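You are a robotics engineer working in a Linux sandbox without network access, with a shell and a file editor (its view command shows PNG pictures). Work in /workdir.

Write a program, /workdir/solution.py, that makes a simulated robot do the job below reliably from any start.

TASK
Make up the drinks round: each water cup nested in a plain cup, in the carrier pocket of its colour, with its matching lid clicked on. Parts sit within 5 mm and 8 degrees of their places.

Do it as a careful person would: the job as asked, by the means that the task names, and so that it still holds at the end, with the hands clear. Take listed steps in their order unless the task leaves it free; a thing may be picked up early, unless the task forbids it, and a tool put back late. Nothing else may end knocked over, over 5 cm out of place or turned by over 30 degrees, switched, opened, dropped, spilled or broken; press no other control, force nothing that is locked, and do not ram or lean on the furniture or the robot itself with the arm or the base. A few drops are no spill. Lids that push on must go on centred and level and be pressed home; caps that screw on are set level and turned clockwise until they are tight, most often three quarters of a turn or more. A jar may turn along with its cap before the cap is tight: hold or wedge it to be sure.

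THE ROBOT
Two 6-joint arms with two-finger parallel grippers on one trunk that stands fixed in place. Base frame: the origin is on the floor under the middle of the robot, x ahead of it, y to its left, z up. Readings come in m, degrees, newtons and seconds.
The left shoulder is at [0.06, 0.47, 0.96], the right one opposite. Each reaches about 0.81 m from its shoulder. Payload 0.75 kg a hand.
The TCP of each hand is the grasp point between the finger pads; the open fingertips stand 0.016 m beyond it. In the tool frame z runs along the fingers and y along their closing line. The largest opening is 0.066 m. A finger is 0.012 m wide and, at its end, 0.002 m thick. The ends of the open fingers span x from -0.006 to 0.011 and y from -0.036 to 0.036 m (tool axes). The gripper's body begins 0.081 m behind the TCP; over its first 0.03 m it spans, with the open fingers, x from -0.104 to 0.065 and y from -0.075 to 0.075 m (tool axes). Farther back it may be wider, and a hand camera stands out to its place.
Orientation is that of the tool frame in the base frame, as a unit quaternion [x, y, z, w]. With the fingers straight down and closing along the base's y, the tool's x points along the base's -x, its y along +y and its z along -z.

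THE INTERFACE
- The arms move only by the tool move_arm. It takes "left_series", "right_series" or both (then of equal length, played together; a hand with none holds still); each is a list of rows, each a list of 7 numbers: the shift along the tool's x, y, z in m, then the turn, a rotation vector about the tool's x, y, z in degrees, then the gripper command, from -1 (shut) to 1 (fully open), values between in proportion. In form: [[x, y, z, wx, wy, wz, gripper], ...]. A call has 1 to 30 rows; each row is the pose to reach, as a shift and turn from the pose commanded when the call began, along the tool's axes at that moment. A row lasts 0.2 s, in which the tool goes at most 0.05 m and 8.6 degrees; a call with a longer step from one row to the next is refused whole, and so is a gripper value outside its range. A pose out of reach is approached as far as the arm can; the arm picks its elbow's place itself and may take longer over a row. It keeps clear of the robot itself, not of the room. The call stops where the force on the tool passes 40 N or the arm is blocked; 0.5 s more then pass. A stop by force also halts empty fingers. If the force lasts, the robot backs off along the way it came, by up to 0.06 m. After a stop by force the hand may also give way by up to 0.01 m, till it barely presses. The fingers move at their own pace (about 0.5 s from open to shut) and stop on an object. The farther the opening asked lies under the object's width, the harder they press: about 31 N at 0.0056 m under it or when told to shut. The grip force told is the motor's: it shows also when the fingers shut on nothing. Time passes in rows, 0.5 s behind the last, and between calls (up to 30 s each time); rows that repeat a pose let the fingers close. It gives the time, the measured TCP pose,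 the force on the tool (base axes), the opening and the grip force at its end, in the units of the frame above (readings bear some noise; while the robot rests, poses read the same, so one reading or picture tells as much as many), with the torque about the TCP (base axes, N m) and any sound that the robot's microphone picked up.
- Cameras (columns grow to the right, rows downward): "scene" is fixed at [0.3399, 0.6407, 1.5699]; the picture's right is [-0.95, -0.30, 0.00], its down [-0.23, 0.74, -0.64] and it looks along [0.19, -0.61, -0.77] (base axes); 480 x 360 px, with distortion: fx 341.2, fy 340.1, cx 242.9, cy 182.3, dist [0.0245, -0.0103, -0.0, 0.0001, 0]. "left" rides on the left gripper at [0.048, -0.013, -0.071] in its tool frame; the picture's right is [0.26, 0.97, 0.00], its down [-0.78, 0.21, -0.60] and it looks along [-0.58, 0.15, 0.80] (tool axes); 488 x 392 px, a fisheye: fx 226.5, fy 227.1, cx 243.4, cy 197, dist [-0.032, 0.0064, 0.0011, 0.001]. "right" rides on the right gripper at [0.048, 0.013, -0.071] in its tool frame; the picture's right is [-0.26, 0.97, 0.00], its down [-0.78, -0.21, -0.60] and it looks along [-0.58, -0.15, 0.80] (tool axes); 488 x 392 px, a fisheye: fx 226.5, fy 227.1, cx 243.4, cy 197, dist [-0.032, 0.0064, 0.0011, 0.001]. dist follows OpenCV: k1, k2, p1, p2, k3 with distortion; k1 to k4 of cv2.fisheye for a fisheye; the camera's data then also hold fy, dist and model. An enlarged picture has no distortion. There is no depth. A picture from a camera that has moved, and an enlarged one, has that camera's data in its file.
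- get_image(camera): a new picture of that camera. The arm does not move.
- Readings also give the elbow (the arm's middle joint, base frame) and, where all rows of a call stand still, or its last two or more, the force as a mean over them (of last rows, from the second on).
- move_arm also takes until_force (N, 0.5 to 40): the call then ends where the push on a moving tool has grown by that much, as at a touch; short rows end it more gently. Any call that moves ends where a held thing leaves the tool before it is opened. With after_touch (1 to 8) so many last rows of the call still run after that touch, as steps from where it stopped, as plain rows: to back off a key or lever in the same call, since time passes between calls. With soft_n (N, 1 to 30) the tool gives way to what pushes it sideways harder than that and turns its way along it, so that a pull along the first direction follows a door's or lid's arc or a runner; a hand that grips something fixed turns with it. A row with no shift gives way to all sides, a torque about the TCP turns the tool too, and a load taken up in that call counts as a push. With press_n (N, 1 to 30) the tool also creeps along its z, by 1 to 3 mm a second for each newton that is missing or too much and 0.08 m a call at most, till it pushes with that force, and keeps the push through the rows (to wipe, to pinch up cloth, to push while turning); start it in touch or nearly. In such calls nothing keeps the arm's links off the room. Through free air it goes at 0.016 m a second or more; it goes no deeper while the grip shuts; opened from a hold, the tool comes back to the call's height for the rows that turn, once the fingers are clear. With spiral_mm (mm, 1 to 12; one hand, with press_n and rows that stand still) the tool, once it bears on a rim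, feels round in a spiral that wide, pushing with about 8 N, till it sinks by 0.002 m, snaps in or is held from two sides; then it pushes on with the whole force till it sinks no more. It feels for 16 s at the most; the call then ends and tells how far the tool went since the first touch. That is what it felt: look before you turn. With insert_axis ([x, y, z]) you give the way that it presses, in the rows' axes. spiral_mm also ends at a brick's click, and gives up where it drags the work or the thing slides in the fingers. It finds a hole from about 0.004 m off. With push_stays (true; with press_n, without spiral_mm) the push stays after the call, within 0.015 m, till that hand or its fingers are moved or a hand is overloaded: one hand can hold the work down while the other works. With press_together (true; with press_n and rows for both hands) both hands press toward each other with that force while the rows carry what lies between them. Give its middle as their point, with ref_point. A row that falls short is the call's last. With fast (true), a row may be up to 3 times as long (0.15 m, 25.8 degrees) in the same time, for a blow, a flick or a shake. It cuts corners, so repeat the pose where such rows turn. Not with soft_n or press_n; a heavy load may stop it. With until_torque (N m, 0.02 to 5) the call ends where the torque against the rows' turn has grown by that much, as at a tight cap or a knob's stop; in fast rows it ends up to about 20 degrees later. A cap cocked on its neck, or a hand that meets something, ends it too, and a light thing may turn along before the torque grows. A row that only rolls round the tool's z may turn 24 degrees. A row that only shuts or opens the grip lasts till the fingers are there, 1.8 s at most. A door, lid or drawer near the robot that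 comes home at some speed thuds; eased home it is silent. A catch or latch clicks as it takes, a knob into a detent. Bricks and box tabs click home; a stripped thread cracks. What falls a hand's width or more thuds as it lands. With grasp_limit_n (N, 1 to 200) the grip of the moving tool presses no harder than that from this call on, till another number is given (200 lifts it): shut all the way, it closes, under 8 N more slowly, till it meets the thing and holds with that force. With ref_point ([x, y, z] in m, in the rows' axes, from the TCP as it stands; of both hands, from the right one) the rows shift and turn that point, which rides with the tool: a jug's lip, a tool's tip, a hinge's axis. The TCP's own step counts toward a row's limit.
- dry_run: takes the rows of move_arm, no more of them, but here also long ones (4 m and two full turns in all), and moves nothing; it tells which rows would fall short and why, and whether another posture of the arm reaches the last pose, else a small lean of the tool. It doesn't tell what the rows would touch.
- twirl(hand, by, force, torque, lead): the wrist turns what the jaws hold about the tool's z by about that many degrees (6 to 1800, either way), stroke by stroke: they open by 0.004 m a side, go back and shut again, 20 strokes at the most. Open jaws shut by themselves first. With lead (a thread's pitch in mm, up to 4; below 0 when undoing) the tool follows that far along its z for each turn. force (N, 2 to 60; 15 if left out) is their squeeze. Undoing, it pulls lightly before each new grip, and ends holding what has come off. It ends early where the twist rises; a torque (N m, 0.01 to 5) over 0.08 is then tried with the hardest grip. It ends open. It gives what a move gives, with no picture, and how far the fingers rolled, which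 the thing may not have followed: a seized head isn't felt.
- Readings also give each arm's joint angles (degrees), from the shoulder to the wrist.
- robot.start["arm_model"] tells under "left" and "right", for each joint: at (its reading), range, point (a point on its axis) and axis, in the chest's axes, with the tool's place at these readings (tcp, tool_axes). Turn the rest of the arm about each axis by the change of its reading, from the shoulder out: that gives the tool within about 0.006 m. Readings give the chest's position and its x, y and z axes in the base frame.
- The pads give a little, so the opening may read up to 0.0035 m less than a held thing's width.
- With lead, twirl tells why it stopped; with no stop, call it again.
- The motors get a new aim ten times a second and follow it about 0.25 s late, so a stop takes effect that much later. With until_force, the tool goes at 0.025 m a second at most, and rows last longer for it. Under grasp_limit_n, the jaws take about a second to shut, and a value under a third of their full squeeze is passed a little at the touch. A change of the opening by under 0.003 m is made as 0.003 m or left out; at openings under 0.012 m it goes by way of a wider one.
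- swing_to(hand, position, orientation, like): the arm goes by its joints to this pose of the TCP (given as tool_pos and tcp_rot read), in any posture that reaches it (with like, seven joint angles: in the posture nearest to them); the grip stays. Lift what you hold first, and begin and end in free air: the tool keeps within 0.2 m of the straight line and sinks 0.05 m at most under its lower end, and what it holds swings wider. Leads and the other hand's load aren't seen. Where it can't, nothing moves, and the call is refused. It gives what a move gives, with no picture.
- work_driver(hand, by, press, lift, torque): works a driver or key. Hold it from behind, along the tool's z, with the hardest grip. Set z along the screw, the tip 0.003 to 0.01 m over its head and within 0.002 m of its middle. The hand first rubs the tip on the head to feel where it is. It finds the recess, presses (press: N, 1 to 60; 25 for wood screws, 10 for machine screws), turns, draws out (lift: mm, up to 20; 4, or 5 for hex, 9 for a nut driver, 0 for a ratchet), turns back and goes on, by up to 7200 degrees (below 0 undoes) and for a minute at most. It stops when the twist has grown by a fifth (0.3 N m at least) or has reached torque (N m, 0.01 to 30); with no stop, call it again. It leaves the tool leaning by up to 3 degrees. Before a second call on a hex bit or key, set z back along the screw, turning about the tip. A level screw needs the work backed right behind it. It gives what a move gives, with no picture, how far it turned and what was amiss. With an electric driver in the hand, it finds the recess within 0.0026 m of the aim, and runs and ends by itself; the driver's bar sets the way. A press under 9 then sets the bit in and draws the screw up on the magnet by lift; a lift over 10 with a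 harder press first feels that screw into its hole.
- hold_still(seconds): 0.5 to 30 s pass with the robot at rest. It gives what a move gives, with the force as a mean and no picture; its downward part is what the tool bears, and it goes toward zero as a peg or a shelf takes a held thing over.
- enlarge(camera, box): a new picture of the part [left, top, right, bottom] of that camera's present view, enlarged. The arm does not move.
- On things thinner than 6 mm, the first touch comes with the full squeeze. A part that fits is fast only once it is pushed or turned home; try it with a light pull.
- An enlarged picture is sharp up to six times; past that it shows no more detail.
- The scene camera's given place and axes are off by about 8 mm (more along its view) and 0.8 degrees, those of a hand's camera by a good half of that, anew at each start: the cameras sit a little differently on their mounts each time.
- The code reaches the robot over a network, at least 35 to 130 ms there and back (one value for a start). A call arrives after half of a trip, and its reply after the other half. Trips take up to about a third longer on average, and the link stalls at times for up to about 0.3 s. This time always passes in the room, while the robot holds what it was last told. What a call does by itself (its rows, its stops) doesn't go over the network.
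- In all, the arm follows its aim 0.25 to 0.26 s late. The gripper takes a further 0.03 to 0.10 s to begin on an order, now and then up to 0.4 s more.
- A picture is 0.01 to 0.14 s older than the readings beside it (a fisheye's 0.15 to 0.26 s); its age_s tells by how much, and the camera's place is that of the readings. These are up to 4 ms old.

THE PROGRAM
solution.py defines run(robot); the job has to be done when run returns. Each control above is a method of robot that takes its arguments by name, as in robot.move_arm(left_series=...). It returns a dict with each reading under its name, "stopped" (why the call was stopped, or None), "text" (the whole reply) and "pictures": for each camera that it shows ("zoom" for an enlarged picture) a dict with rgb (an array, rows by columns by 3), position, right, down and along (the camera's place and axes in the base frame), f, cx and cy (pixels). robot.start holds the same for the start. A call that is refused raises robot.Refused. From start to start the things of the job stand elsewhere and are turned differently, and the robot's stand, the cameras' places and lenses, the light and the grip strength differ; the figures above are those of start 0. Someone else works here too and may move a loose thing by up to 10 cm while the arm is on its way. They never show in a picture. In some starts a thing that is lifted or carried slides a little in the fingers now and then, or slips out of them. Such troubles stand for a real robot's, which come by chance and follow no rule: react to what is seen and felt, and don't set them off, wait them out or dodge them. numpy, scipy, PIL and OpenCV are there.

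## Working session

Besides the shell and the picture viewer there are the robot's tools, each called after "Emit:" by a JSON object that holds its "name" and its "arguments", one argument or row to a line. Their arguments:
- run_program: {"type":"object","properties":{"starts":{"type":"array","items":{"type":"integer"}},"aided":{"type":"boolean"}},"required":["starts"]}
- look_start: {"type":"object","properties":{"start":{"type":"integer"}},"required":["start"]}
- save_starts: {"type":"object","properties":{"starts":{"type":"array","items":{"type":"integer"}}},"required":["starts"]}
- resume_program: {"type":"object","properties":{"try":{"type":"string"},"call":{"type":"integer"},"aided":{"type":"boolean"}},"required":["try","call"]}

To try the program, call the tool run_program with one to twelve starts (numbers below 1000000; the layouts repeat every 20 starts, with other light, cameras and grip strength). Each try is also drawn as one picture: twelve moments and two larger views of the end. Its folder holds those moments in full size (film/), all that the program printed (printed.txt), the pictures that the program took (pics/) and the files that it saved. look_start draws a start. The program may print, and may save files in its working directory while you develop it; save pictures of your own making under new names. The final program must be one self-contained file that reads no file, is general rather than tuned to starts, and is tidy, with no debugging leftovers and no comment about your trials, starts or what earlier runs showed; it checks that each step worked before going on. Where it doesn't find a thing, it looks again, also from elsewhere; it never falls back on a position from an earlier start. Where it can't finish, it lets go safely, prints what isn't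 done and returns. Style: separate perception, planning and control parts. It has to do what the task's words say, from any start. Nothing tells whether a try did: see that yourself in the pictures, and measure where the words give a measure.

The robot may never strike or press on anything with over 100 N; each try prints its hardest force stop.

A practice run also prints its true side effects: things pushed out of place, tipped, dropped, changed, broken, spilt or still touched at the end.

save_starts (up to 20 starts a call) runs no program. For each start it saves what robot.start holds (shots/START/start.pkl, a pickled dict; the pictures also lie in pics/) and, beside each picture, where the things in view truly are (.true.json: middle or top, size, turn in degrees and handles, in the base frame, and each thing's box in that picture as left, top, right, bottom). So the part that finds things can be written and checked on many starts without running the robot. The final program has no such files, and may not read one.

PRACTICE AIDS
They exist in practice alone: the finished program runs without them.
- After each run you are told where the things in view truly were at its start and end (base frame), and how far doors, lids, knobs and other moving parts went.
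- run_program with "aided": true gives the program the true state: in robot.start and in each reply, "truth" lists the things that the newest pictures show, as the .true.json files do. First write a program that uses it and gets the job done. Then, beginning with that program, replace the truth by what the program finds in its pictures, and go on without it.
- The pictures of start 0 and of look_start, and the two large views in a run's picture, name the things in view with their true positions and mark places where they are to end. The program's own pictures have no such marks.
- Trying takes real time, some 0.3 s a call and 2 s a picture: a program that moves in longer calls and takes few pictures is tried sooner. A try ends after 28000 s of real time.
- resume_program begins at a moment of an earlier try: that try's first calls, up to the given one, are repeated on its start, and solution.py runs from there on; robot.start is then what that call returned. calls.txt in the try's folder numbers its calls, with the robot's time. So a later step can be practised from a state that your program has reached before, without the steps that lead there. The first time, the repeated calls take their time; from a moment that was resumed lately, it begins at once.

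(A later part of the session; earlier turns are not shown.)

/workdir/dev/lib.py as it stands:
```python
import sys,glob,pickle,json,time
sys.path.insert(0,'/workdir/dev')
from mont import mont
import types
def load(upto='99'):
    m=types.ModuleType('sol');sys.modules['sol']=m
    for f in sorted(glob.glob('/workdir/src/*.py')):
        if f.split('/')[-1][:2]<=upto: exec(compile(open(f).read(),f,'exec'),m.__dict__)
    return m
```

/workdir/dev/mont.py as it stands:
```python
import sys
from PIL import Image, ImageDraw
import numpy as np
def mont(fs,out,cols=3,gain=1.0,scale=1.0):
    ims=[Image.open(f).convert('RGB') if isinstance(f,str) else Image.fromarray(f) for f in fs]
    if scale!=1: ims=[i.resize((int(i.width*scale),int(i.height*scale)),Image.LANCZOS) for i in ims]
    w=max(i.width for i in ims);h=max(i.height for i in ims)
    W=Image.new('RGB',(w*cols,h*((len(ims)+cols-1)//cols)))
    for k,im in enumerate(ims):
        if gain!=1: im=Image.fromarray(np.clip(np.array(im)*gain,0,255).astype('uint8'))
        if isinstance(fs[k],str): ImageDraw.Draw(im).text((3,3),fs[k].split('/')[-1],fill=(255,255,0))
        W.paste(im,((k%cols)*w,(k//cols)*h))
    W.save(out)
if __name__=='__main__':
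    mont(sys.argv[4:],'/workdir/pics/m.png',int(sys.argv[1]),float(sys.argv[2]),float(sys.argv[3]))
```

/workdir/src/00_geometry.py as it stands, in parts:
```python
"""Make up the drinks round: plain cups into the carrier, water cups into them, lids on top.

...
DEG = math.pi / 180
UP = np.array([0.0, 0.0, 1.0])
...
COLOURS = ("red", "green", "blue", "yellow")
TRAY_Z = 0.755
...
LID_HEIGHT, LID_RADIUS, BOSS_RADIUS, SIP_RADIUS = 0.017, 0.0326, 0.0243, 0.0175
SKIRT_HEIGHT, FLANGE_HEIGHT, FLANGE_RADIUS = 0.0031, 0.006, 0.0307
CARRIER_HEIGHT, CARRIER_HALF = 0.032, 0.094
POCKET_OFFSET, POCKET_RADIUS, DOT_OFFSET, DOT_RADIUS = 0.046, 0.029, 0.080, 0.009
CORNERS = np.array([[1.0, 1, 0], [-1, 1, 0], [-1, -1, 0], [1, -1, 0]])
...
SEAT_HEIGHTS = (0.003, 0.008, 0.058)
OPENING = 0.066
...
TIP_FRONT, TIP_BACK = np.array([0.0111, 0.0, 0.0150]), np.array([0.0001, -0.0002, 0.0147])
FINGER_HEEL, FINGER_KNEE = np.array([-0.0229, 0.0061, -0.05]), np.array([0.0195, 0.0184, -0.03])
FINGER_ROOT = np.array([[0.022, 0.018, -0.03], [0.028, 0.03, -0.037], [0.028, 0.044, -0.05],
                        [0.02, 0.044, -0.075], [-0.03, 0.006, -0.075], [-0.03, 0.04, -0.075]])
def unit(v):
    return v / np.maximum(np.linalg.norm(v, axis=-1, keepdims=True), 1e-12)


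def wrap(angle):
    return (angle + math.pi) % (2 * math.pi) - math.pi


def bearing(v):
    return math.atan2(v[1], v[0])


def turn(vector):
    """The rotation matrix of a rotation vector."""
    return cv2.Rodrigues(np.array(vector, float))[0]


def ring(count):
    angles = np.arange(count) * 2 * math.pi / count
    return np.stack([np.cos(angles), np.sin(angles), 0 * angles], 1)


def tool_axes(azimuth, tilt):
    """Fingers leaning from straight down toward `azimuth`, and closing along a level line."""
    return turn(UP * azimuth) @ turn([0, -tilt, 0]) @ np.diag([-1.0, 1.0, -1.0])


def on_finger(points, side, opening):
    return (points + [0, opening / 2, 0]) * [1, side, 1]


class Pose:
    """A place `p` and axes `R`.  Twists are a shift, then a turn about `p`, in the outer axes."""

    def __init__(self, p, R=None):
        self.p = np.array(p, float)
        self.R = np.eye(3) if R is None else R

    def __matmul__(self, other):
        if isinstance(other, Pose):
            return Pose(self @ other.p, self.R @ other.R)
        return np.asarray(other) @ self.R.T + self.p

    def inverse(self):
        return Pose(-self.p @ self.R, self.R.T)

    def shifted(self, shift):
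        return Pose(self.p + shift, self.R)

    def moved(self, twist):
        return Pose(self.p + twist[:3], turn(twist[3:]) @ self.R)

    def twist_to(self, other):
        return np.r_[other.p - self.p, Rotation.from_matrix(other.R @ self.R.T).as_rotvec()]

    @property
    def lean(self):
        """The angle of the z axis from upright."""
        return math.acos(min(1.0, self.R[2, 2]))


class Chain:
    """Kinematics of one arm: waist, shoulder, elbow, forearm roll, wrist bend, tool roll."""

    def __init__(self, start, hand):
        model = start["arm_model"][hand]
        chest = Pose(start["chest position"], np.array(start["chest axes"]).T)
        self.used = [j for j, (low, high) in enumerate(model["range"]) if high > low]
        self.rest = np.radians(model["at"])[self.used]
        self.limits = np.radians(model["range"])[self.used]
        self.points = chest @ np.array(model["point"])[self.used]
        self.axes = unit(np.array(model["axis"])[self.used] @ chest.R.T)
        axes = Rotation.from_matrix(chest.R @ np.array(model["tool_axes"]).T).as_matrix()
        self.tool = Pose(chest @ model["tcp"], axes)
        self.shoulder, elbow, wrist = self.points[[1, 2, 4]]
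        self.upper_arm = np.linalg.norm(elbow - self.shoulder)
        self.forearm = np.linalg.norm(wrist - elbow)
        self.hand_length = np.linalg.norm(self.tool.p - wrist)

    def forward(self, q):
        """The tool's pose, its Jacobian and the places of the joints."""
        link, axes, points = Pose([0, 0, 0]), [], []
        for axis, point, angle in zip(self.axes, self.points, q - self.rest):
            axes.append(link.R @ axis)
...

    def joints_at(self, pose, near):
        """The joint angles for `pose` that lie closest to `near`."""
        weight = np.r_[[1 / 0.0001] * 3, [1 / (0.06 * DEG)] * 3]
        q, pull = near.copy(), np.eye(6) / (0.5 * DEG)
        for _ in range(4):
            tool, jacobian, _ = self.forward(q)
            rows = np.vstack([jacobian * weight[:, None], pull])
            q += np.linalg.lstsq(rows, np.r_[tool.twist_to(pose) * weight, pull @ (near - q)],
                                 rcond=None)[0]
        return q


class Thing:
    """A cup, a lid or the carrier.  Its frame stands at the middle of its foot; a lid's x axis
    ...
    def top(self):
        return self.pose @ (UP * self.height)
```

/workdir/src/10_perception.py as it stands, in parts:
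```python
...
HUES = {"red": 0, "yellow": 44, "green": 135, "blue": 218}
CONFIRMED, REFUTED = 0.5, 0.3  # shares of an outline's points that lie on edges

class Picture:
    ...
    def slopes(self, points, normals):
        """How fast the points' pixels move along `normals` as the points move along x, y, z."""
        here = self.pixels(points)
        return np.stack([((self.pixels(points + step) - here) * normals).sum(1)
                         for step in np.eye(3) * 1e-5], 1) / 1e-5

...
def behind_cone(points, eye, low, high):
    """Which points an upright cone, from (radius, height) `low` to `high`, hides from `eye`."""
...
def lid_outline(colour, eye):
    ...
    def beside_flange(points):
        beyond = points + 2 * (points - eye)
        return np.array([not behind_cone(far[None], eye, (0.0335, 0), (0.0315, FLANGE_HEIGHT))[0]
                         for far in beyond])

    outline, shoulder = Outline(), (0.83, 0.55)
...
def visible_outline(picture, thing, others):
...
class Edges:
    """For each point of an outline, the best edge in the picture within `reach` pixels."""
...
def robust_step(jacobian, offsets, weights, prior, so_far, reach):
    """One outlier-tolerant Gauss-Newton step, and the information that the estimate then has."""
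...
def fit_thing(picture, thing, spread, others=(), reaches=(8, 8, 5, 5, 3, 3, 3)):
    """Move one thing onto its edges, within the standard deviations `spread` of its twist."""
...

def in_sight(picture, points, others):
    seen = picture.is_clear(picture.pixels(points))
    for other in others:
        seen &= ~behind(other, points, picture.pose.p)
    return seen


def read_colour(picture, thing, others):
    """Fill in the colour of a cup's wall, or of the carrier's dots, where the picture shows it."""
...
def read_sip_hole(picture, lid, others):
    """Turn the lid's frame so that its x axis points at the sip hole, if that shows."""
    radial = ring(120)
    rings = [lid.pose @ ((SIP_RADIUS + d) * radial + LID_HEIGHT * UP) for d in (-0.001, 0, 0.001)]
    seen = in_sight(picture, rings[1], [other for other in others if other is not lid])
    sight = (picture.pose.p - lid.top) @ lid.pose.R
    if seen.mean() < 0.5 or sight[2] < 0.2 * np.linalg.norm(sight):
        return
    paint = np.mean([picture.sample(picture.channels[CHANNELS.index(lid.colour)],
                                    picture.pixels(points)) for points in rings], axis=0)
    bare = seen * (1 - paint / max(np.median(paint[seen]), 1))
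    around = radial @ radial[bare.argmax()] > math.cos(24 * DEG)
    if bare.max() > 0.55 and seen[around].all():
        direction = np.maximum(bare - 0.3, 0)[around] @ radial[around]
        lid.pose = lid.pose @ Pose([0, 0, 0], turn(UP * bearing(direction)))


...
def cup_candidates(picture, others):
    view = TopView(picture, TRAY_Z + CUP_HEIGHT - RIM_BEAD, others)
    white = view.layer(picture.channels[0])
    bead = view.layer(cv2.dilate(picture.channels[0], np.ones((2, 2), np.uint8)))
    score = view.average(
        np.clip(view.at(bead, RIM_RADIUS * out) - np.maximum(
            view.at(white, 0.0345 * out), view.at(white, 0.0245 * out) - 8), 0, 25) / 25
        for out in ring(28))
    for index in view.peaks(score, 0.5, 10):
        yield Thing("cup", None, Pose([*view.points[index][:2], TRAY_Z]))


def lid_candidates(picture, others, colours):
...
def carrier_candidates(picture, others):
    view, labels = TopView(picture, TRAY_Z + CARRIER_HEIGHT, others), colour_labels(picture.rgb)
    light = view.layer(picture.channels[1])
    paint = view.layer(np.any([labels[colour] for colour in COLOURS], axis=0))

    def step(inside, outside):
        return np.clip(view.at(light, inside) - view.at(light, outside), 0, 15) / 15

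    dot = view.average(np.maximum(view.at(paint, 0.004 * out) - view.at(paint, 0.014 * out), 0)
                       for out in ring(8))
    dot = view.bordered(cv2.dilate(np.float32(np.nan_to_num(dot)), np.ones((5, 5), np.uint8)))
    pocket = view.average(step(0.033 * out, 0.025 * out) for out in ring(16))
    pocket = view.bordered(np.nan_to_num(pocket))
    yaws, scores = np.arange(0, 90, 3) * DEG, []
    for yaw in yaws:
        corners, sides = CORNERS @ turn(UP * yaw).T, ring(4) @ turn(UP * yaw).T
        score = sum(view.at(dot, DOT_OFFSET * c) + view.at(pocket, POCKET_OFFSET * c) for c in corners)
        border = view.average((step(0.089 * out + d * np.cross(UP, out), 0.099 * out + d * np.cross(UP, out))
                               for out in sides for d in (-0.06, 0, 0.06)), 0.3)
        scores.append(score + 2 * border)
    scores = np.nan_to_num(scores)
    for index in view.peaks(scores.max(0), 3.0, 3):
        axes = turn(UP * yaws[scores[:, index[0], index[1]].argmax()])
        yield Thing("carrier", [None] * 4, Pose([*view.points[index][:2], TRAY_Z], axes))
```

```bash
cd /workdir; python3 - <<'E'
import re
p='src/00_geometry.py';s=open(p).read()
s=s.replace('''        self.hand_length = np.linalg.norm(self.tool.p - wrist)
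''','''        self.hand_length = np.linalg.norm(self.tool.p - wrist)
        across = self.axes[1] * np.sign(np.cross(UP, wrist - self.shoulder) @ self.axes[1])
        senses = [UP, across, across, wrist - elbow, across, self.tool.R[:, 2]]
        self.signs = np.sign((self.axes * senses).sum(1))
        self.zeros = self.rest - self.signs * self.bends(self.tool.p, self.tool.R)
''')
s=s.replace('''    def joints_at(self, pose, near):''','''    def bends(self, places, axes):
        """For many tool poses at once, each joint's angle from the arm standing straight up,
        with the elbow on top; NaN where a pose is out of reach."""
        x, y, z = np.moveaxis(places - self.hand_length * axes[..., 2] - self.shoulder, -1, 0)
        upper, fore, waist = self.upper_arm, self.forearm, np.arctan2(y, x)
        cosine = (x * x + y * y + z * z - upper ** 2 - fore ** 2) / (2 * upper * fore)
        elbow = np.arccos(np.where(np.abs(cosine) < 1, cosine, np.nan))
        shoulder = (np.arctan2(np.hypot(x, y), z)
                    - np.arctan2(fore * np.sin(elbow), upper + fore * np.cos(elbow)))
        x, y, z = np.moveaxis(axes, (-2, -1), (0, 1))
        x, y = turned(x, y, -waist)
        z, x = turned(z, x, -shoulder - elbow)
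        roll = wrap(2 * np.arctan2(y[2], x[2])) / 2
        x, y = turned(x, y, -roll)
        return np.stack([waist, shoulder, elbow, roll,
                         np.arctan2(x[2], z[2]), np.arctan2(y[0], y[1])], -1)

    def joints_for(self, bends):
        return self.zeros + self.signs * bends

    def joints_at(self, pose, near):''')
s=s.replace('''def ring(count):''','''def turned(x, y, angle):
    return x * np.cos(angle) - y * np.sin(angle), x * np.sin(angle) + y * np.cos(angle)


def ring(count):''')
s=s.replace('''    @property
    def lean(self):''','''    def spun(self, angle):
        """The pose turned about its own z axis."""
        return Pose(self.p, self.R @ turn(UP * angle))

    @property
    def yaw(self):
        return bearing(self.R[:, 0])

    @property
    def lean(self):''')
s=s.replace('''class Chain:''','''def standing(place, yaw=0.0):
    """An upright pose on the tray."""
    return Pose([place[0], place[1], TRAY_Z]).spun(yaw)


class Chain:''')
open(p,'w').write(s)

p='src/10_perception.py';s=open(p).read()
s=s.replace('''        beyond = points + 2 * (points - eye)
        return np.array([not behind_cone(far[None], eye, (0.0335, 0), (0.0315, FLANGE_HEIGHT))[0]
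                         for far in beyond])
''','''        return ~behind_cone(3 * points - 2 * eye, eye, (0.0335, 0), (0.0315, FLANGE_HEIGHT))
''')
s=s.replace('Pose([*view.points[index][:2], TRAY_Z]))','standing(view.points[index]))')
s=s.replace('''        axes = turn(UP * yaws[scores[:, index[0], index[1]].argmax()])
        yield Thing("carrier", [None] * 4, Pose([*view.points[index][:2], TRAY_Z], axes))
''','''        yaw = yaws[scores[:, index[0], index[1]].argmax()]
        yield Thing("carrier", [None] * 4, standing(view.points[index], yaw))


def find_carrier(picture, others):
    """The carrier where it shows in the picture, or None."""
    spread = np.r_[[0.01] * 3, 3 * DEG, 3 * DEG, 5 * DEG]
    for carrier in carrier_candidates(picture, others):
        match = fit_thing(picture, carrier, spread, others, (9, 9, 9, 7, 5, 5, 3, 3))
        read_colour(picture, carrier, others)
        if match > CONFIRMED and sum(colour is not None for colour in carrier.colour) >= 2:
            return carrier
    return None
''')
s=s.replace('''lid.pose = lid.pose @ Pose([0, 0, 0], turn(UP * bearing(direction)))''','''lid.pose = lid.pose.spun(bearing(direction))''')
s=s.replace('''def in_sight(picture, points, others):''','''def seek_thing(picture, thing, spread, others, starts=((0, 0, 0),)):
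    """Fit a thing that may have shifted, from each of the `starts`, and keep the best fit."""
    believed, fits = thing.pose, []
    for start in starts:
        for reaches in ((8, 8, 5, 5, 3, 3, 3), (24, 24, 16, 16, 10, 8, 5, 3, 3)):
            thing.pose = believed.shifted(start)
            fits.append((fit_thing(picture, thing, spread, others, reaches), thing.pose))
            if fits[-1][0] > CERTAIN:
                return True
    thing.match, thing.pose = max(fits, key=lambda fit: fit[0])
    if thing.match < CONFIRMED:
        thing.pose = believed
    return thing.match >= CONFIRMED


def in_sight(picture, points, others):''')
s=s.replace('CONFIRMED, REFUTED = 0.5, 0.3 ','CERTAIN, CONFIRMED, REFUTED = 0.75, 0.55, 0.3 ')
open(p,'w').write(s)
E
cat > src/20_scene.py <<'E'
class Sighting(Edges):
    """The pixels at which some points of a thing were found, as a measurement."""

    def __init__(self, picture, points, pixels):
        self.points = np.repeat(points, 2, axis=0)
        self.offsets = (pixels - picture.pixels(points)).ravel()
        self.weights = np.full(len(self.points), 30.0)
        self.slopes = picture.slopes(self.points, np.tile(np.eye(2), (len(points), 1)))


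class Body:
    """Where one hand and its camera truly are, given the joint readings and their learnt errors."""

    # Standard deviations: joint offsets, shoulder place, tool offset, and play that comes and goes.
    PLAY = np.r_[[0.001] * 3, [0.2 * DEG] * 3]
    SPREAD = np.r_[np.array([0.7, 0.7, 0.7, 2.0, 1.5, 3.0]) * DEG, [0.002] * 3,
                   [0.0015] * 3, [0.3 * DEG] * 3, PLAY]

    def __init__(self, chain, slot):
        self.chain, self.slot = chain, slot
        self.errors = np.zeros(len(self.SPREAD))
        self.mount = None  # the camera in the tool frame
        self.aligned = False  # whether its camera has been lined up with the carrier
        self.last_view = None

    def tool(self, q):
        """The true pose of the tool, and how it depends on the errors."""
        pose, jacobian, _ = self.chain.forward(q + self.errors[:6])
        by_errors = np.hstack([jacobian, np.eye(6)[:, :3], np.kron(np.eye(2), pose.R), np.eye(6)])
        return pose.moved(by_errors[:, 6:] @ self.errors[6:]), by_errors


@dataclass
class View:
    """A picture with the state of the hand that took it."""

    picture: Picture
    body: Body
    q: np.ndarray
    held: list

    @property
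    def tool(self):
        return self.body.tool(self.q)[0]

    def aim(self):
        """Put the camera, and what the hand holds, where the hand is now believed to be."""
        camera = self.tool @ self.body.mount
        for thing in self.held:
            thing.pose = camera @ self.picture.pose.inverse() @ thing.pose
        self.picture.pose = camera

    def sees_well(self, thing):
        """Whether the thing is near enough, and seen steeply enough, to be judged."""
        sight = self.picture.pose.p - thing.top
        distance = np.linalg.norm(sight)
        return distance < 0.15 or (distance < 0.38 and sight[2] > 0.5 * distance)


class Scene:
    """The map: the things' poses and both arms' errors, kept by one Kalman filter."""

    RANGE = 0.42  # farther things are too small in a picture to be trusted
    ON_TRAY = np.r_[0.01, 0.01, 0.0002, 0.1 * DEG, 0.1 * DEG, 4 * DEG]
    IN_CARRIER = np.r_[0.002, 0.002, 0.003, 2 * DEG, 2 * DEG, 2 * DEG]
    WANDER = np.r_[0.0002, 0.0002, 0.00005, 0.03 * DEG, 0.03 * DEG, 0.1 * DEG]

    def __init__(self, chains):
        size = len(Body.SPREAD)
        self.bodies = {hand: Body(chains[hand], slice(i * size, (i + 1) * size))
                       for i, hand in enumerate(HANDS)}
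        self.covariance = np.diag(np.tile(Body.SPREAD, 2) ** 2)
        self.things = []
        self.carrier = None
        self.carrier_lost = False
        self.stacks = [[] for _ in CORNERS]  # what sits in each pocket, from the bottom up
        self.footing = []  # places where things have stood, which are therefore on the tray
        self.vacated = []  # places from which things have gone unexpectedly

    # ---- book-keeping

    @property
    def stacked(self):
        return [thing for stack in self.stacks for thing in stack]

    @property
    def loose(self):
        return [t for t in self.things if t is not self.carrier and t not in self.stacked]

    @property
    def located(self):
        return self.loose if self.carrier_lost else self.things

    def missing(self, held=()):
        """The names of the parts whose place is not known."""
        wanted = ["plain cup"] * 4 + [f"{c} {part}" for c in COLOURS for part in ("water cup", "lid")]
        for name in map(str, [*self.things, *held]):
            if name in wanted:
                wanted.remove(name)
        if not self.carrier or self.carrier_lost or set(self.carrier.colour) != set(COLOURS):
            wanted.append("carrier")
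        return wanted

    def add(self, thing, spread):
        size = len(self.covariance)
        self.covariance = np.pad(self.covariance, (0, 6))
        thing.slot = slice(size, size + 6)
        self.things.append(thing)
        self.loosen(thing, spread)

    def remove(self, thing):
        keep = np.delete(np.arange(len(self.covariance)), thing.slot)
        self.covariance = self.covariance[np.ix_(keep, keep)]
        for later in self.things[self.things.index(thing) + 1:]:
            later.slot = slice(later.slot.start - 6, later.slot.stop - 6)
        self.things.remove(thing)
        for stack in self.stacks:
            if thing in stack:
                stack.remove(thing)

    def loosen(self, thing, spread):
        self.covariance[thing.slot, thing.slot] += np.diag(np.asarray(spread) ** 2)

    def group(self, thing):
        """The thing, and all that slides along with it."""
        return [thing] if thing in self.loose else [self.carrier] + self.stacked

    def allow_slide(self, thing, shift):
        """Allow for the thing having slid over the tray by about `shift`."""
        motions, group = np.zeros((len(self.covariance), 3)), self.group(thing)
        for member in group:
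            motions[member.slot, :2] = np.eye(6)[:, :2] * shift
            swing = np.r_[np.cross(UP, member.pose.p - group[0].pose.p), UP]
            motions[member.slot, 2] = swing * shift / 0.1
        self.covariance += motions @ motions.T

    def slide(self, thing, pose):
        """Carry the thing's group over to where the thing has been seen."""
        change = standing(pose.p, pose.yaw) @ standing(thing.pose.p, thing.pose.yaw).inverse()
        for member in self.group(thing):
            member.pose = change @ member.pose
        self.allow_slide(thing, 0.005)

    def seat(self, pocket, layer):
        """The pose in which that layer of a pocket's stack belongs."""
        if layer == 0:
            return self.carrier.pose @ Pose(POCKET_OFFSET * CORNERS[pocket] + SEAT_HEIGHTS[0] * UP)
        # The leaflet shows the sip holes toward the green and yellow side.
        front = sum(CORNERS[self.carrier.colour.index(colour)] for colour in ("green", "yellow"))
        seat = self.stacks[pocket][layer - 1].pose @ Pose(SEAT_HEIGHTS[layer] * UP)
        return seat.spun(bearing(self.carrier.pose.R @ front @ seat.R))

    # ---- the filter

    def begin(self, view):
        """Let the map and the hand's play loosen for what has passed since the last picture."""
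        body, place = view.body, view.tool.p
        kept = 0.0
        if body.last_view is not None:
            kept = 0.9 * math.exp(-np.linalg.norm(place - body.last_view) / 0.15)
        play, body.last_view = slice(body.slot.stop - 6, body.slot.stop), place
        body.errors[-6:] *= kept
        self.covariance[play] *= kept
        self.covariance[:, play] *= kept
        self.covariance[play, play] += np.diag((1 - kept ** 2) * Body.PLAY ** 2)
        for thing in self.things:
            self.loosen(thing, self.WANDER)

    def _apply(self, view, step):
        for body in self.bodies.values():
            body.errors = body.errors + step[body.slot]
        for thing in self.things:
            thing.pose = thing.pose.moved(step[thing.slot])
        view.aim()

    def _update(self, view, measure, reaches):
        """Fit everything at once to what `measure(reach)` finds for each thing in the picture."""
        prior, so_far = np.linalg.inv(self.covariance), np.zeros(len(self.covariance))
        for reach in reaches:
            tool, by_errors = view.body.tool(view.q)
            blocks, offsets, weights = [np.zeros((0, len(prior)))], [[]], [[]]
            for thing, edges in measure(reach):
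                block = np.zeros((len(edges.points), len(prior)))
                block[:, thing.slot] = edges.jacobian(thing.pose.p)
                block[:, view.body.slot] = -edges.jacobian(tool.p) @ by_errors
                blocks.append(block)
                offsets.append(edges.offsets)
                weights.append(edges.weights)
            step, information = robust_step(np.vstack(blocks), np.concatenate(offsets),
                                            np.concatenate(weights), prior, so_far, reach)
            self._apply(view, step)
            so_far += step
        return so_far, information

    def align(self, view):
        """Line a hand's camera up for the first time, by the carrier."""
        seen = find_carrier(view.picture, [])
        if seen is None:
            return
        if self.carrier is None:
            self.carrier = Thing("carrier", seen.colour, standing(seen.pose.p, seen.pose.yaw))
            self.add(self.carrier, self.ON_TRAY * [3, 3, 1, 1, 1, 2])
        corners = CARRIER_HALF * CORNERS + CARRIER_HEIGHT * UP
        pixels = view.picture.pixels(self._carrier_pose(seen) @ corners)
        self._update(view, lambda _: [
            (self.carrier, Sighting(view.picture, self.carrier.pose @ corners, pixels))], (60, 20, 4))
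        view.body.aligned = True

    def _carrier_pose(self, seen):
        """The pose of a sighting of the carrier, turned so that its colours agree with the map."""
        def agreement(quarters):
            colours = seen.colour[quarters:] + seen.colour[:quarters]
            same = sum(1 if a == b else -1 for a, b in zip(colours, self.carrier.colour) if a and b)
            return same + math.cos(seen.pose.yaw + quarters * math.pi / 2 - self.carrier.pose.yaw) / 4

        return seen.pose.spun(max(range(4), key=agreement) * math.pi / 2)

    def track(self, view):
        """Refine the map by the picture.  Returns the things that it does not bear out."""
        picture, doubted = view.picture, []
        near = [t for t in self.located if np.linalg.norm(t.top - picture.pose.p) < self.RANGE]

        def measure(reach):
            for thing in near:
                outline = visible_outline(picture, thing, self.located + view.held)
                if thing not in doubted and len(outline.rows):
                    yield thing, Edges(picture, outline, reach)

        for thing in self.things:
            thing.match = None
        while True:
            so_far, information = self._update(view, measure, (9, 7, 5, 4, 3, 3))
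            failed = []
            for thing, edges in list(measure(3)):
                thing.match = edges.match(20)
                if edges.match(5) is not None and edges.match(5) < DOUBTFUL:
                    failed.append(thing)
            if not failed:
                self.covariance = np.linalg.inv(information)
                return doubted
            self._apply(view, -so_far)
            doubted += failed

    def follow_up(self, view, doubted):
        """Look near its old place for each thing in doubt, and give up those that have gone."""
        shifted = False
        for thing in doubted:
            if thing in self.stacked or thing.match is None or not view.sees_well(thing):
                continue
            before, gone = thing.pose, thing.match < REFUTED
            others = [t for t in self.located if t not in self.group(thing)] + view.held
            found = seek_thing(view.picture, thing, self.ON_TRAY * [1, 1, 5, 5, 5, 1], others)
            seen, thing.pose = thing.pose, before
            if found:
                self.slide(thing, seen)
                shifted = True
            elif gone:
                self.vacated.append(thing.pose.p)
                if thing is self.carrier:
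                    self.carrier_lost = True
                else:
                    self.remove(thing)
        return shifted

    def discover(self, view):
        """Search the picture for parts that the map lacks.  Returns whether it found any."""
        picture, missing, count = view.picture, self.missing(view.held), len(self.located)
        if self.carrier_lost:
            seen = find_carrier(picture, self.located + view.held)
            if seen is None:
                return False
            self.slide(self.carrier, self._carrier_pose(seen))
            self.carrier_lost = False
        candidates = []
        if any(name.endswith("cup") for name in missing):
            candidates += cup_candidates(picture, self.things + view.held)
        if any(name.endswith("lid") for name in missing):
            colours = [colour for colour in COLOURS if f"{colour} lid" in missing]
            candidates += lid_candidates(picture, self.things + view.held, colours)
        for thing in candidates:
            if view.sees_well(thing) and self._is_free(thing) and fit_thing(
                    picture, thing, self.ON_TRAY * [1, 1, 5, 5, 5, 1], self.things + view.held) > CERTAIN:
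                thing.pose = standing(thing.pose.p)
                self.add(thing, self.ON_TRAY)
                self.footing.append(thing.pose.p[:2])
        return len(self.located) > count

    def _is_free(self, thing):
        """Whether the map has room for a new thing of this kind at this place."""
        if np.abs(self.carrier.pose.inverse() @ thing.pose.p)[:2].max() < CARRIER_HALF + 0.015:
            return False
        return not any(np.linalg.norm((thing.pose.p - other.pose.p)[:2]) < 0.05
                       or (thing.kind == "lid" and str(other) == str(thing)) for other in self.loose)

    def observe(self, view):
        """Bring the map up to date with one picture."""
        if not view.body.aligned:
            self.align(view)
        if not view.body.aligned:
            return
        shifted = self.follow_up(view, self.track(view))
        if (self.missing(view.held) and self.discover(view)) or shifted:
            self.track(view)
        for thing in self.located:
            if thing.match is not None and thing.match > CONFIRMED:
                read = read_sip_hole if thing.kind == "lid" else read_colour
                read(view.picture, thing, self.located + view.held)


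E
sed -i 's/^CERTAIN, CONFIRMED, REFUTED = .*/# Shares of an outline'"'"'s points that lie on edges in the picture.\nCERTAIN, CONFIRMED, DOUBTFUL, REFUTED = 0.72, 0.55, 0.4, 0.3/' src/10_perception.py
cat > src/30_planning.py <<'E'
# ======================================================================================
# Planning: which hand takes which part, by which grip, and where it sets it down
# ======================================================================================

TILTS, TURNS = np.arange(0, 57, 4) * DEG, np.arange(0, 360, 6) * DEG
RELAY_COST, SKEW_COST = 8.0, 60.0  # of setting a part down on the way, and of a lid left askew
# Points of the hand that could meet a neighbour: its camera, body and finger roots.
HAND_POINTS = np.array(
    [[x, y, z] for x, z in ((0.058, -0.063), (0.066, -0.08), (0.066, -0.11))
     for y in (-0.034, -0.017, 0, 0.017, 0.034)]
    + [[x, y, z] for x, y, z in ((0.035, 0.075, -0.081), (0.035, 0.055, -0.081)) for y in (y, -y)])
FINGER_POINTS = np.vstack([TIP_FRONT, TIP_BACK, FINGER_HEEL, FINGER_ROOT[:3]]
                          + [TIP_FRONT + share * (FINGER_KNEE - TIP_FRONT) for share in (0.25, 0.5, 0.75)])


def open_width(thing):
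    """How far the fingers stand open on their way to and from a part."""
    return 0.059 if thing.kind == "lid" else OPENING


def grip_on(thing, tilt):
    """The tool's pose in the part's frame, for a grip across a cup's rim or a lid's boss."""
    if thing.kind == "lid":
        pad, height = np.array([0.0055, 0, 0.0105]) + tilt * np.array([0.0025, 0, 0.002]), 0.0125
    else:
        pad, height = np.array([0.0045, 0, 0.001 if thing.colour == "white" else 0.004]), 0.061
    axes = tool_axes(0, tilt)
    return Pose(height * UP - axes @ pad, axes)


def distance_to(thing, points):
    """How far the points are from a thing, taken as a column that stands on the tray."""
    local = thing.pose.inverse() @ points
    if thing.kind == "carrier":
        beside = np.abs(local[..., :2]).max(-1) - CARRIER_HALF
    else:
        beside = np.hypot(local[..., 0], local[..., 1]) - LID_RADIUS
    return np.maximum(beside, local[..., 2] - thing.height)


@dataclass
class Pick:
    hand: str
    thing: Thing
    grip: Pose  # the tool in the part's frame
    pocket: int
    cost: float


@dataclass
class Placing:
    spot: Pose | None  # where on the tray the part is set down; None for its seat in the carrier
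    spin: float  # by how much the part is turned there


class Planner:
    """Rates a part's grips, laid out by tilt and by turn about the part, at places of the map."""

    def __init__(self, scene, thing, pocket):
        self.scene, self.thing = scene, thing
        self.seat = scene.seat(pocket, len(scene.stacks[pocket]))
        self.pocket, self.grips = pocket, [grip_on(thing, tilt) for tilt in TILTS]
        self.skew_costs = np.where((TURNS > 0) & (thing.kind == "lid"), SKEW_COST, 0.0)
        self.arrivals = {hand: self.onward(self.rate(hand, self.seat), self.skew_costs)
                         for hand in HANDS}

    def rate(self, hand, pose, grips=None):
        """The cost of each grip with the part at `pose`.  Measured `grips` get more leeway."""
        chain, leeway, grips = self.scene.bodies[hand].chain, grips is not None, grips or self.grips
        spins = np.array([pose.spun(angle).R for angle in TURNS])
        axes = np.array([spins @ grip.R for grip in grips])
        places = np.array([spins @ grip.p for grip in grips]) + pose.p
        tilt = np.arccos(np.clip(-axes[..., 2, 2], -1, 1))
        cost = ((tilt - 16 * DEG) / (22 * DEG)) ** 2
        for lift in (0, carrying_height(self.scene) - pose.p[2]):
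            bends = chain.bends(places + lift * UP, axes)
            _, _, elbow, roll, bend, spin = np.moveaxis(bends, -1, 0) / DEG
            joints = chain.joints_for(bends)
            room = np.minimum(joints - chain.limits[:, 0], chain.limits[:, 1] - joints).min(-1)
            fits = ((elbow > 26 - 5 * leeway) & (room > (8 - 3 * leeway) * DEG) & (np.abs(spin) < 150)
                    & (np.abs(roll) < np.where(bend > 10, 70, 35) + 10 * leeway))
            strain = ((np.maximum(55 - elbow, 0) / 18) ** 2 + (roll / 45) ** 2 + (spin / 130) ** 2
                      + np.exp(-(bend / 12) ** 2))
            cost = cost + np.where(fits, strain / 2, np.inf)
        gap = self.clearance(places, axes, pose)
        crowding = (np.maximum(0.016 - gap, 0) / 0.006) ** 2
        return np.where(gap > 0.005 - 0.003 * leeway, cost + crowding, np.inf)

    def clearance(self, places, axes, pose):
        fingers = [on_finger(FINGER_POINTS, side, open_width(self.thing)) for side in (-1, 1)]
        points = places[..., None, :] + np.vstack([HAND_POINTS, *fingers]) @ axes.swapaxes(-1, -2)
        gap = points[..., :len(HAND_POINTS), 2].min(-1) - TRAY_Z - 0.003
        for other in self.scene.things:
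            apart = np.linalg.norm((other.pose.p - pose.p)[:2])
            if other is self.scene.carrier or (other is not self.thing and 0.04 < apart < 0.19):
                gap = np.minimum(gap, distance_to(other, points).min(-1))
        return gap

    @staticmethod
    def onward(costs, spin_costs):
        """For each grip, the least cost of setting the part down, over all spins of the part."""
        return np.min([np.roll(costs, -k, axis=1) + extra for k, extra in enumerate(spin_costs)], axis=0)

    def spots(self):
        """Free places on the tray, each with the cost of finishing from there for each spin."""
        scene = self.scene
        known = np.vstack([scene.footing, (scene.carrier.pose @ (0.06 * CORNERS))[:, :2]])
        sides = ConvexHull(known).equations
        others = [other for other in scene.things if other is not self.thing]
        for x in np.arange(known[:, 0].min(), known[:, 0].max(), 0.025):
            for y in np.arange(known[:, 1].min(), known[:, 1].max(), 0.025):
                spot = standing((x, y))
                if (sides @ [x, y, 1]).max() > 0.005 or np.linalg.norm(spot.p - self.seat.p) > 0.33:
                    continue
                gap = min(distance_to(other, spot.p) for other in others) - LID_RADIUS
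                if gap > 0.012:
                    rates = {hand: self.rate(hand, spot) for hand in HANDS}
                    finish = [min((np.roll(rates[hand], -k, axis=1) + self.arrivals[hand]).min()
                                  for hand in HANDS) for k in range(len(TURNS))]
                    yield spot, rates, np.array(finish) + RELAY_COST + 0.02 / gap

    def pick(self, relay):
        """The best way to take the part, straight to its seat or else by way of a free spot."""
        after = dict(self.arrivals)
        for _, rates, finish in self.spots() if relay else []:
            after = {hand: np.minimum(after[hand], self.onward(rates[hand], finish)) for hand in HANDS}
        totals = np.array([self.rate(hand, self.thing.pose) + after[hand] for hand in HANDS])
        hand, tilt, spin = np.unravel_index(totals.argmin(), totals.shape)
        grip = Pose([0, 0, 0]).spun(TURNS[spin]) @ self.grips[tilt]
        return Pick(HANDS[hand], self.thing, grip, self.pocket, totals.min())

    def placing(self, hand, grip):
        """The best place for the part as it is now held; None if the hand can reach none."""
        costs = self.rate(hand, self.seat, [grip])[0] + self.skew_costs
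        options = [(costs.min(), Placing(None, TURNS[costs.argmin()]))]
        for spot, _, finish in self.spots() if costs.min() > 2 * RELAY_COST else []:
            costs = self.rate(hand, spot, [grip])[0] + np.minimum(finish, 2 * SKEW_COST)
            options.append((costs.min(), Placing(spot, TURNS[costs.argmin()])))
        cost, placing = min(options, key=lambda option: option[0])
        return placing if np.isfinite(cost) else None


def carrying_height(scene):
    """The height at which the foot of a carried part clears everything else."""
    return max(thing.top[2] for thing in scene.things) + 0.024


def part_for(scene, pocket):
    """The name of the part that a pocket needs next."""
    colour = scene.carrier.colour[pocket]
    return ("plain cup", f"{colour} water cup", f"{colour} lid")[len(scene.stacks[pocket])]


def next_pick(scene, pockets):
    """The next transfer.  Far pockets come first, since the hand reaches over the near ones."""
    def remoteness(pocket):
        return min(np.linalg.norm(scene.seat(pocket, 0).p - body.chain.shoulder)
                   for body in scene.bodies.values())

    picks = []
    for pocket in sorted(pockets, key=remoteness, reverse=True):
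        planners = [Planner(scene, thing, pocket) for thing in scene.loose
                    if str(thing) == part_for(scene, pocket)]
        for relay in (False, True):
            picks += [planner.pick(relay) for planner in planners]
            best = min(picks, key=lambda pick: pick.cost, default=None)
            if best and best.cost < (4 if relay else 1.6) * RELAY_COST:
                return best
    return best if best and np.isfinite(best.cost) else None


def viewpoint(chain, place):
    """A tool pose, high over the tray, whose camera has `place` in the clear part of its view."""
    offset = np.asarray(place)[:2] - chain.shoulder[:2]
    reach = np.clip(np.linalg.norm(offset) - 0.09, 0.25, 0.56)
    tilt = np.interp(reach, (0.44, 0.56), (8 * DEG, 24 * DEG))
    return Pose([*(chain.shoulder[:2] + reach * unit(offset)), 1.0], tool_axes(bearing(offset), tilt))


E
cat > dev/q1.py <<'E'
from lib import *
S=load('30');globals().update({k:v for k,v in S.__dict__.items() if k[:2]!='__'})
np.set_printoptions(precision=0,suppress=True,linewidth=200)
def truth_scene(s):
    st=pickle.load(open(f'/workdir/shots/{s}/start.pkl','rb'));T=json.load(open(glob.glob(f'/workdir/shots/{s}/pics/*scene.true.json')[0]))
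    T=T if isinstance(T,list) else T['things']
    sc=Scene({h:Chain(st,h) for h in HANDS});cols=['red','blue','green','yellow'];n={'water cup':0,'cup lid':0}
    for t in T:
        nm=t['name'];c=t['centre']
        if nm=='cup carrier': th=sc.carrier=Thing('carrier',['red','green','yellow','blue'],standing(c,(t['yaw']+90)*DEG))
        elif nm=='plain cup': th=Thing('cup','white',standing(c))
        elif nm in n: th=Thing('cup' if 'water' in nm else 'lid',cols[n[nm]],standing(c,(t['yaw']-90)*DEG));n[nm]+=1
        else: continue
        sc.add(th,sc.ON_TRAY);sc.footing.append(th.pose.p[:2])
    return sc
if __name__=='__main__':
  for s in map(int,sys.argv[1:]):
    sc=truth_scene(s);t0=time.time();out=[]
    if sc.missing(): print(s,'missing',sc.missing());continue
    for k in range(25):
        layer=min(map(len,sc.stacks))
        if layer==3: break
        p=next_pick(sc,[i for i in range(4) if len(sc.stacks[i])==layer])
        if p is None: out.append('NONE');break
        ch=sc.bodies[p.hand].chain;a=p.thing.pose@p.grip;sc.remove(p.thing)
        pl=Planner(sc,p.thing,p.pocket).placing(p.hand,p.grip)
        p.thing.pose=(pl.spot or sc.seat(p.pocket,layer)).spun(pl.spin);sc.add(p.thing,sc.ON_TRAY)
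        if not pl.spot: sc.stacks[p.pocket].append(p.thing)
        b=p.thing.pose@p.grip
        out.append('%s%s%s t%.0f c%.0f%s'%(p.hand[0].upper(),''.join(w[0] for w in str(p.thing).split()),'>spot' if pl.spot else '',np.degrees(np.arccos(-a.R[2,2])),p.cost,' SKEW' if layer==2 and not pl.spot and pl.spin else ''))
        if len(sys.argv)==2: print(out[-1],ch.bends(a.p,a.R)/DEG,ch.bends(b.p,b.R)/DEG,np.linalg.norm(ch.forward(ch.joints_for(ch.bends(b.p,b.R)))[0].twist_to(b))*1000)
    print(s,'%.0fs'%(time.time()-t0),' | '.join(out))
E
cd dev; export OMP_NUM_THREADS=1; python3 q1.py 0; python3 q1.py 1 2 3 4 5 6 7 8 9 > /tmp/a & python3 q1.py 10 11 12 13 14 15 16 17 18 19 >/tmp/b; wait; cat /tmp/a /tmp/b
```

```text
Lpc>spot t16 c14 [-11.  47.  76.  -1.  42.   2.] [-53.  54.  62.  -1.  48.   2.] 0.8853077641491992
Rpc t44 c5 [55. 50. 81. -8.  6.  9.] [37. 72. 36.  3. 29. -4.] 0.7502451813008539
Lpc t40 c4 [-18.  52.  73.  -0.  15.   0.] [-36.  70.  37.  -4.  33.   5.] 0.8849457354492271
Lpc t40 c4 [-27.  24. 128.   8. -12.  -6.] [-48.  70.  37.   3.  33.  -5.] 0.8249087341268229
Lpc t24 c1 [-14.  25. 117.   3.  14.  -4.] [-42.  62.  47.   2.  47.  -4.] 0.8215270774110283
Rbwc t44 c5 [ 29.  25. 129.   4. -18.  -3.] [37. 70. 37.  3. 29. -4.] 0.7500744926301077
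Rrwc>spot t20 c13 [26. 43. 82.  0. 35. -1.] [55. 57. 56. -0. 47.  1.] 0.7783386265668891
Lrwc t40 c4 [-52.  45.  87.  -8.   8.   9.] [-36.  69.  38.  -4.  34.   5.] 0.883989372509499
Rywc t28 c1 [29. 60. 52. -2. 40.  3.] [42. 60. 50. -2. 42.  5.] 0.7293329240464447
Rgwc t40 c4 [18. 52. 74.  2. 15. -2.] [47. 69. 38.  5. 34. -7.] 0.7798956303729058
Lbl>spot t16 c14 [-35.  41.  95. -13.  30.  35.] [-52.  60.  57.   4.  47. -12.] 0.7789998393551976
Rbl t40 c5 [53. 56. 74.  5.  9. -6.] [37. 70. 31.  2. 39. -3.] 0.7563295110030472
Lrl t36 c4 [-33.  48.  91. -22.   6.  25.] [-37.  70.  31.   4.  44.  -6.] 0.7915668327285668
Ryl t36 c2 [ 59.  70.  44. -12.  31.  18.] [ 40.  55.  60.  13.  30. -20.] 0.8763416707839473
Lgl t32 c1 [-57.  67.  48.   4.  33.  -6.] [-40.  55.  58. -10.  36.  17.] 0.9832082315957997
0 6s Lpc>spot t16 c14 | Rpc t44 c5 | Lpc t40 c4 | Lpc t40 c4 | Lpc t24 c1 | Rbwc t44 c5 | Rrwc>spot t20 c13 | Lrwc t40 c4 | Rywc t28 c1 | Rgwc t40 c4 | Lbl>spot t16 c14 | Rbl t40 c5 | Lrl t36 c4 | Ryl t36 c2 | Lgl t32 c1
1 2s Lpc t48 c6 | Lpc t32 c1 | Lpc t32 c2 | Lpc t20 c0 | Rbwc t32 c3 | Rrwc>spot t16 c18 | Lrwc t48 c9 | Rywc t24 c0 | Rgwc t36 c3 | Rbl t40 c4 | Lrl t32 c2 | Ryl t24 c0 | Rgl t32 c4
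2 1s Lpc t32 c2 | Rpc t48 c7 | Lpc t20 c0 | Lpc t36 c3 | Rrwc t28 c2 | Rbwc t20 c0 | Rgwc t20 c0 | Rywc t16 c0 | Lrl t32 c3 | Lbl t48 c10 | Rgl t16 c0 | Ryl t16 c0
3 2s Lpc t40 c5 | Lpc>spot t16 c13 | Rpc t44 c5 | Lpc t28 c1 | Lpc t44 c8 | Rrwc t40 c4 | Rbwc t28 c1 | Rgwc t24 c1 | Rywc t16 c0 | Rrl t40 c4 | Rbl t28 c1 | Rgl t24 c1 | Ryl t16 c0
4 3s Lpc t56 c8 | Lpc t36 c2 | Lpc t32 c2 | Lpc t20 c0 | Rbwc t36 c4 | Rywc t32 c2 | Rgwc t36 c3 | NONE
5 2s Lpc t36 c3 | Lpc t24 c0 | Lpc>spot t16 c11 | Rpc t28 c1 | Lpc t40 c4 | Rrwc t28 c1 | Rgwc t16 c0 | Rbwc t16 c0 | Rywc t16 c0 | Rrl t24 c1 | Rgl t16 c0 | Rbl t20 c0 | Ryl t16 c0
6 1s Lpc t36 c3 | Rpc t36 c3 | Lpc t24 c1 | Lpc t40 c5 | Rrwc t28 c2 | Rbwc t20 c0 | Rgwc t20 c0 | Rywc t16 c0 | Rrl t28 c2 | Rbl t20 c0 | Rgl t16 c1 | Ryl t16 c0
7 3s Rpc t36 c2 | Lpc>spot t20 c11 | Rpc t32 c1 | Lpc t40 c3 | Lpc>spot t20 c11 | Rpc t28 c1 | Rrwc t28 c2 | Rbwc t20 c0 | Rgwc t20 c0 | Rywc t16 c0 | Rrl t28 c2 | Rbl t20 c0 | Rgl t16 c0 | Ryl t16 c0
8 5s Rpc t44 c4 | Lpc>spot t16 c11 | Rpc t36 c2 | Lpc t32 c2 | Lpc>spot t28 c13 | Rpc t32 c3 | Rrwc t36 c2 | Rbwc t24 c0 | Rgwc t20 c0 | Rywc t20 c0 | Rrl t32 c3 | Rbl t24 c1 | Rgl t20 c0 | Ryl t16 c0
9 1s Lpc t40 c5 | Lpc t28 c1 | Lpc t16 c0 | Lpc t32 c2 | Rbwc t28 c1 | Rrwc t40 c5 | Rgwc t28 c1 | Rywc t16 c0 | Rbl t32 c2 | Lrl t28 c1 | Rgl t28 c1 | Ryl t16 c0
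10 8s Lpc>spot t16 c12 | Rpc t40 c3 | Lpc t36 c2 | Lpc>spot t16 c11 | Rpc t32 c2 | NONE
11 3s Rpc t56 c8 | Lpc>spot t20 c14 | Rpc t44 c5 | Lpc t40 c3 | Lpc>spot t52 c22 | Rpc t48 c7 | Rrwc t48 c7 | Rbwc t32 c2 | Rgwc t32 c1 | Rywc t24 c0 | Rrl t48 c6 | Rbl t32 c2 | Rgl t32 c5 | Ryl t20 c0
12 2s Lpc t32 c2 | Lpc t20 c0 | Lpc t20 c0 | Lpc t16 c0 | Rrwc t36 c3 | Rbwc t20 c0 | Rgwc>spot t16 c13 | Lgwc t40 c4 | Rywc t36 c2 | Lrl t32 c3 | Lbl t20 c1 | Lgl t28 c4 | Lyl t12 c1
13 1s Lpc t32 c2 | Lpc t24 c0 | Lpc t20 c0 | Lpc t16 c0 | Rbwc t32 c2 | Rrwc t52 c10 | Rywc t20 c0 | Rgwc t36 c2 | Lbl t36 c4 | Lrl t20 c0 | Lyl t20 c0 | Lgl t32 c2
14 1s Lpc t36 c3 | Lpc t24 c1 | Lpc t24 c1 | Lpc t16 c0 | Rbwc t28 c1 | Rrwc t44 c7 | Rywc t16 c0 | Rgwc t28 c2 | Rbl t36 c2 | Lrl t28 c3 | Ryl t20 c0 | Lgl t28 c1
15 1s Lpc t28 c1 | Lpc t40 c5 | Lpc t16 c0 | Lpc t28 c1 | Rrwc t40 c4 | Rbwc t24 c1 | Rgwc t28 c1 | Rywc t16 c0 | Rrl t36 c7 | Rbl t32 c2 | Lgl t16 c0 | Ryl t16 c0
16 4s Lpc t20 c0 | Lpc t16 c0 | Lpc t16 c0 | Lpc t16 c0 | Lrwc t36 c2 | Rgwc>spot t20 c9 | Lgwc t20 c0 | Rbwc t36 c3 | Rywc>spot t24 c9 | Lywc t20 c0 | Lrl t16 c1 | Lgl t16 c1 | Lbl t12 c1 | Lyl t12 c1
17 1s Lpc t36 c3 | Lpc t24 c0 | Lpc t24 c0 | Lpc t16 c0 | Rbwc t32 c2 | Rrwc t52 c10 | Rywc t20 c0 | Rgwc t32 c3 | Lbl t32 c4 | Lrl t20 c0 | Ryl t20 c0 | Lgl t28 c1
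18 3s Rpc t32 c2 | Lpc>spot t16 c10 | Rpc t28 c1 | Lpc t28 c1 | Lpc>spot t16 c10 | Rpc t28 c1 | Rrwc t24 c1 | Rbwc t16 c0 | Rgwc t16 c0 | Rywc t16 c0 | Rrl t24 c1 | Rbl t16 c0 | Rgl t12 c0 | Ryl t16 c0
19 2s Lpc t40 c4 | Lpc t28 c1 | Lpc t24 c1 | Lpc t16 c0 | Rbwc t48 c6 | Rrwc>spot t16 c10 | Lrwc t28 c1 | Rywc t32 c1 | Rgwc t48 c10 | Lbl t36 c4 | Lrl t28 c1 | Lyl t24 c1 | Rgl t52 c9
```

```bash
cd /workdir/dev; export OMP_NUM_THREADS=1; cat > q2.py <<'E'
from q1 import *
for s in (4,10,11):
    sc=truth_scene(s);print(s,'carrier',sc.carrier.pose.p*1000,sc.carrier.pose.yaw/DEG)
    for t in sc.loose: print('  ',t,t.pose.p[:2]*1000,end='')
    print()
    cup=[t for t in sc.loose if str(t)=='red water cup'][0]
    for k in range(4):
        for h in HANDS:
            ch=sc.bodies[h].chain;p=sc.seat(k,0).p+UP*.008;d=p-ch.shoulder
            if np.hypot(*d[:2])<.77 and np.hypot(*d[:2])>.70:
                print(sc.carrier.colour[k],h,'%.3f'%np.hypot(*d[:2]),[(t,[np.round(ch.bends(*(lambda g:(g.p,g.R))(Pose(p+UP*l).spun(bearing(d))@grip_on(cup,t*DEG)))[2]/DEG).item() for l in(0,.06,.086)]) for t in(40,44,48,52,56)])
E
python3 q2.py; python3 q1.py 4; python3 q1.py 10
```

```text
4 carrier [548.  13. 755.] 0.0
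   plain cup [603. 187.]   red water cup [ 422. -262.]   plain cup [544. 291.]   blue water cup [ 457. -186.]   plain cup [484. 168.]   green water cup [ 574. -319.]   plain cup [392. 344.]   yellow water cup [ 631. -138.]   red lid [395. -31.]   blue lid [385. 188.]   green lid [ 394. -121.]   yellow lid [395.  59.]
red right 0.752 [(40, [nan, nan, nan]), (44, [nan, nan, nan]), (48, [10.0, nan, nan]), (52, [23.0, 20.0, 17.0]), (56, [30.0, 29.0, 27.0])]
blue left 0.734 [(40, [nan, nan, nan]), (44, [21.0, 16.0, 9.0]), (48, [30.0, 27.0, 24.0]), (52, [36.0, 35.0, 32.0]), (56, [41.0, 40.0, 39.0])]
10 carrier [586. -52. 755.] 2.0
   plain cup [617. 132.]   red water cup [ 495. -341.]   plain cup [587. 279.]   blue water cup [ 540. -228.]   plain cup [523. 138.]   green water cup [ 591. -350.]   plain cup [473. 285.]   yellow water cup [ 654. -249.]   red lid [ 435. -103.]   blue lid [415. 182.]   green lid [ 439. -193.]   yellow lid [432. -13.]
red left 0.742 [(40, [nan, nan, nan]), (44, [9.0, nan, nan]), (48, [23.0, 19.0, 15.0]), (52, [31.0, 29.0, 26.0]), (56, [36.0, 35.0, 34.0])]
red right 0.736 [(40, [nan, nan, nan]), (44, [18.0, 11.0, nan]), (48, [28.0, 25.0, 22.0]), (52, [35.0, 33.0, 31.0]), (56, [40.0, 39.0, 37.0])]
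yellow left 0.746 [(40, [nan, nan, nan]), (44, [nan, nan, nan]), (48, [19.0, 14.0, 7.0]), (52, [28.0, 26.0, 23.0]), (56, [34.0, 33.0, 31.0])]
11 carrier [587. -72. 755.] 0.0
   plain cup [670.  80.]   red water cup [ 453. -394.]   plain cup [674. 258.]   blue water cup [ 540. -236.]   plain cup [541. 126.]   green water cup [ 598. -356.]   plain cup [411. 169.]   yellow water cup [ 643. -256.]   red lid [ 434. -118.]   blue lid [433.  62.]   green lid [ 422. -270.]   yellow lid [434. -28.]
red left 0.758 [(40, [nan, nan, nan]), (44, [nan, nan, nan]), (48, [nan, nan, nan]), (52, [16.0, 12.0, 3.0]), (56, [25.0, 24.0, 21.0])]
red right 0.725 [(40, [18.0, 10.0, nan]), (44, [29.0, 25.0, 21.0]), (48, [36.0, 33.0, 31.0]), (52, [41.0, 40.0, 38.0]), (56, [45.0, 45.0, 43.0])]
yellow left 0.760 [(40, [nan, nan, nan]), (44, [nan, nan, nan]), (48, [nan, nan, nan]), (52, [13.0, 8.0, nan]), (56, [23.0, 22.0, 19.0])]
Lpc t56 c8 [-23.  29. 143.  -6. -47.   1.] [-44.  73.  39.   7.  12.  -7.] 0.7509675590458706
Lpc t36 c2 [-27.  53.  69.  -5.  22.   7.] [-38.  65.  45.   2.  34.  -3.] 0.7383507368902796
Lpc t32 c2 [-35.  40.  92.  -1.  15.   2.] [-49.  67.  41.   1.  41.  -1.] 0.7491749073716403
Lpc t20 c0 [-21.  43.  83.   2.  34.  -4.] [-43.  58.  53.   0.  48.  -1.] 0.76527581420262
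Rbwc t36 c4 [ 35.  35. 104.   4.   5.  -4.] [39. 68. 37.  3. 39. -5.] 0.678841597988766
Rywc t32 c2 [30. 64. 46.  3. 38. -5.] [45. 55. 62. -3. 31.  6.] 0.6374408050410526
Rgwc t36 c3 [16. 41. 92.  2. 11. -3.] [49. 68. 37.  4. 39. -7.] 0.6960149517329123
4 3s Lpc t56 c8 | Lpc t36 c2 | Lpc t32 c2 | Lpc t20 c0 | Rbwc t36 c4 | Rywc t32 c2 | Rgwc t36 c3 | NONE
Lpc>spot t16 c12 [-36.  54.  61.  -0.  49.   0.] [-46.  50.  69.  -1.  45.   3.] 0.8376836252403101
Rpc t40 c3 [55. 62. 54. -2. 24.  3.] [33. 66. 45. -2. 29.  3.] 0.6374062280450129
Lpc t36 c2 [-32.  61.  55.   2.  29.  -3.] [-45.  66.  44.  -1.  34.   2.] 0.8142391053671064
Lpc>spot t16 c11 [-24.  35.  96.   0.  32.  -0.] [-46.  50.  69.  -1.  45.   3.] 0.8376836252403913
Rpc t32 c2 [55. 66. 44. -1. 39.  2.] [37. 53. 67.  1. 28. -1.] 0.6639540987902129
10 8s Lpc>spot t16 c12 | Rpc t40 c3 | Lpc t36 c2 | Lpc>spot t16 c11 | Rpc t32 c2 | NONE
```

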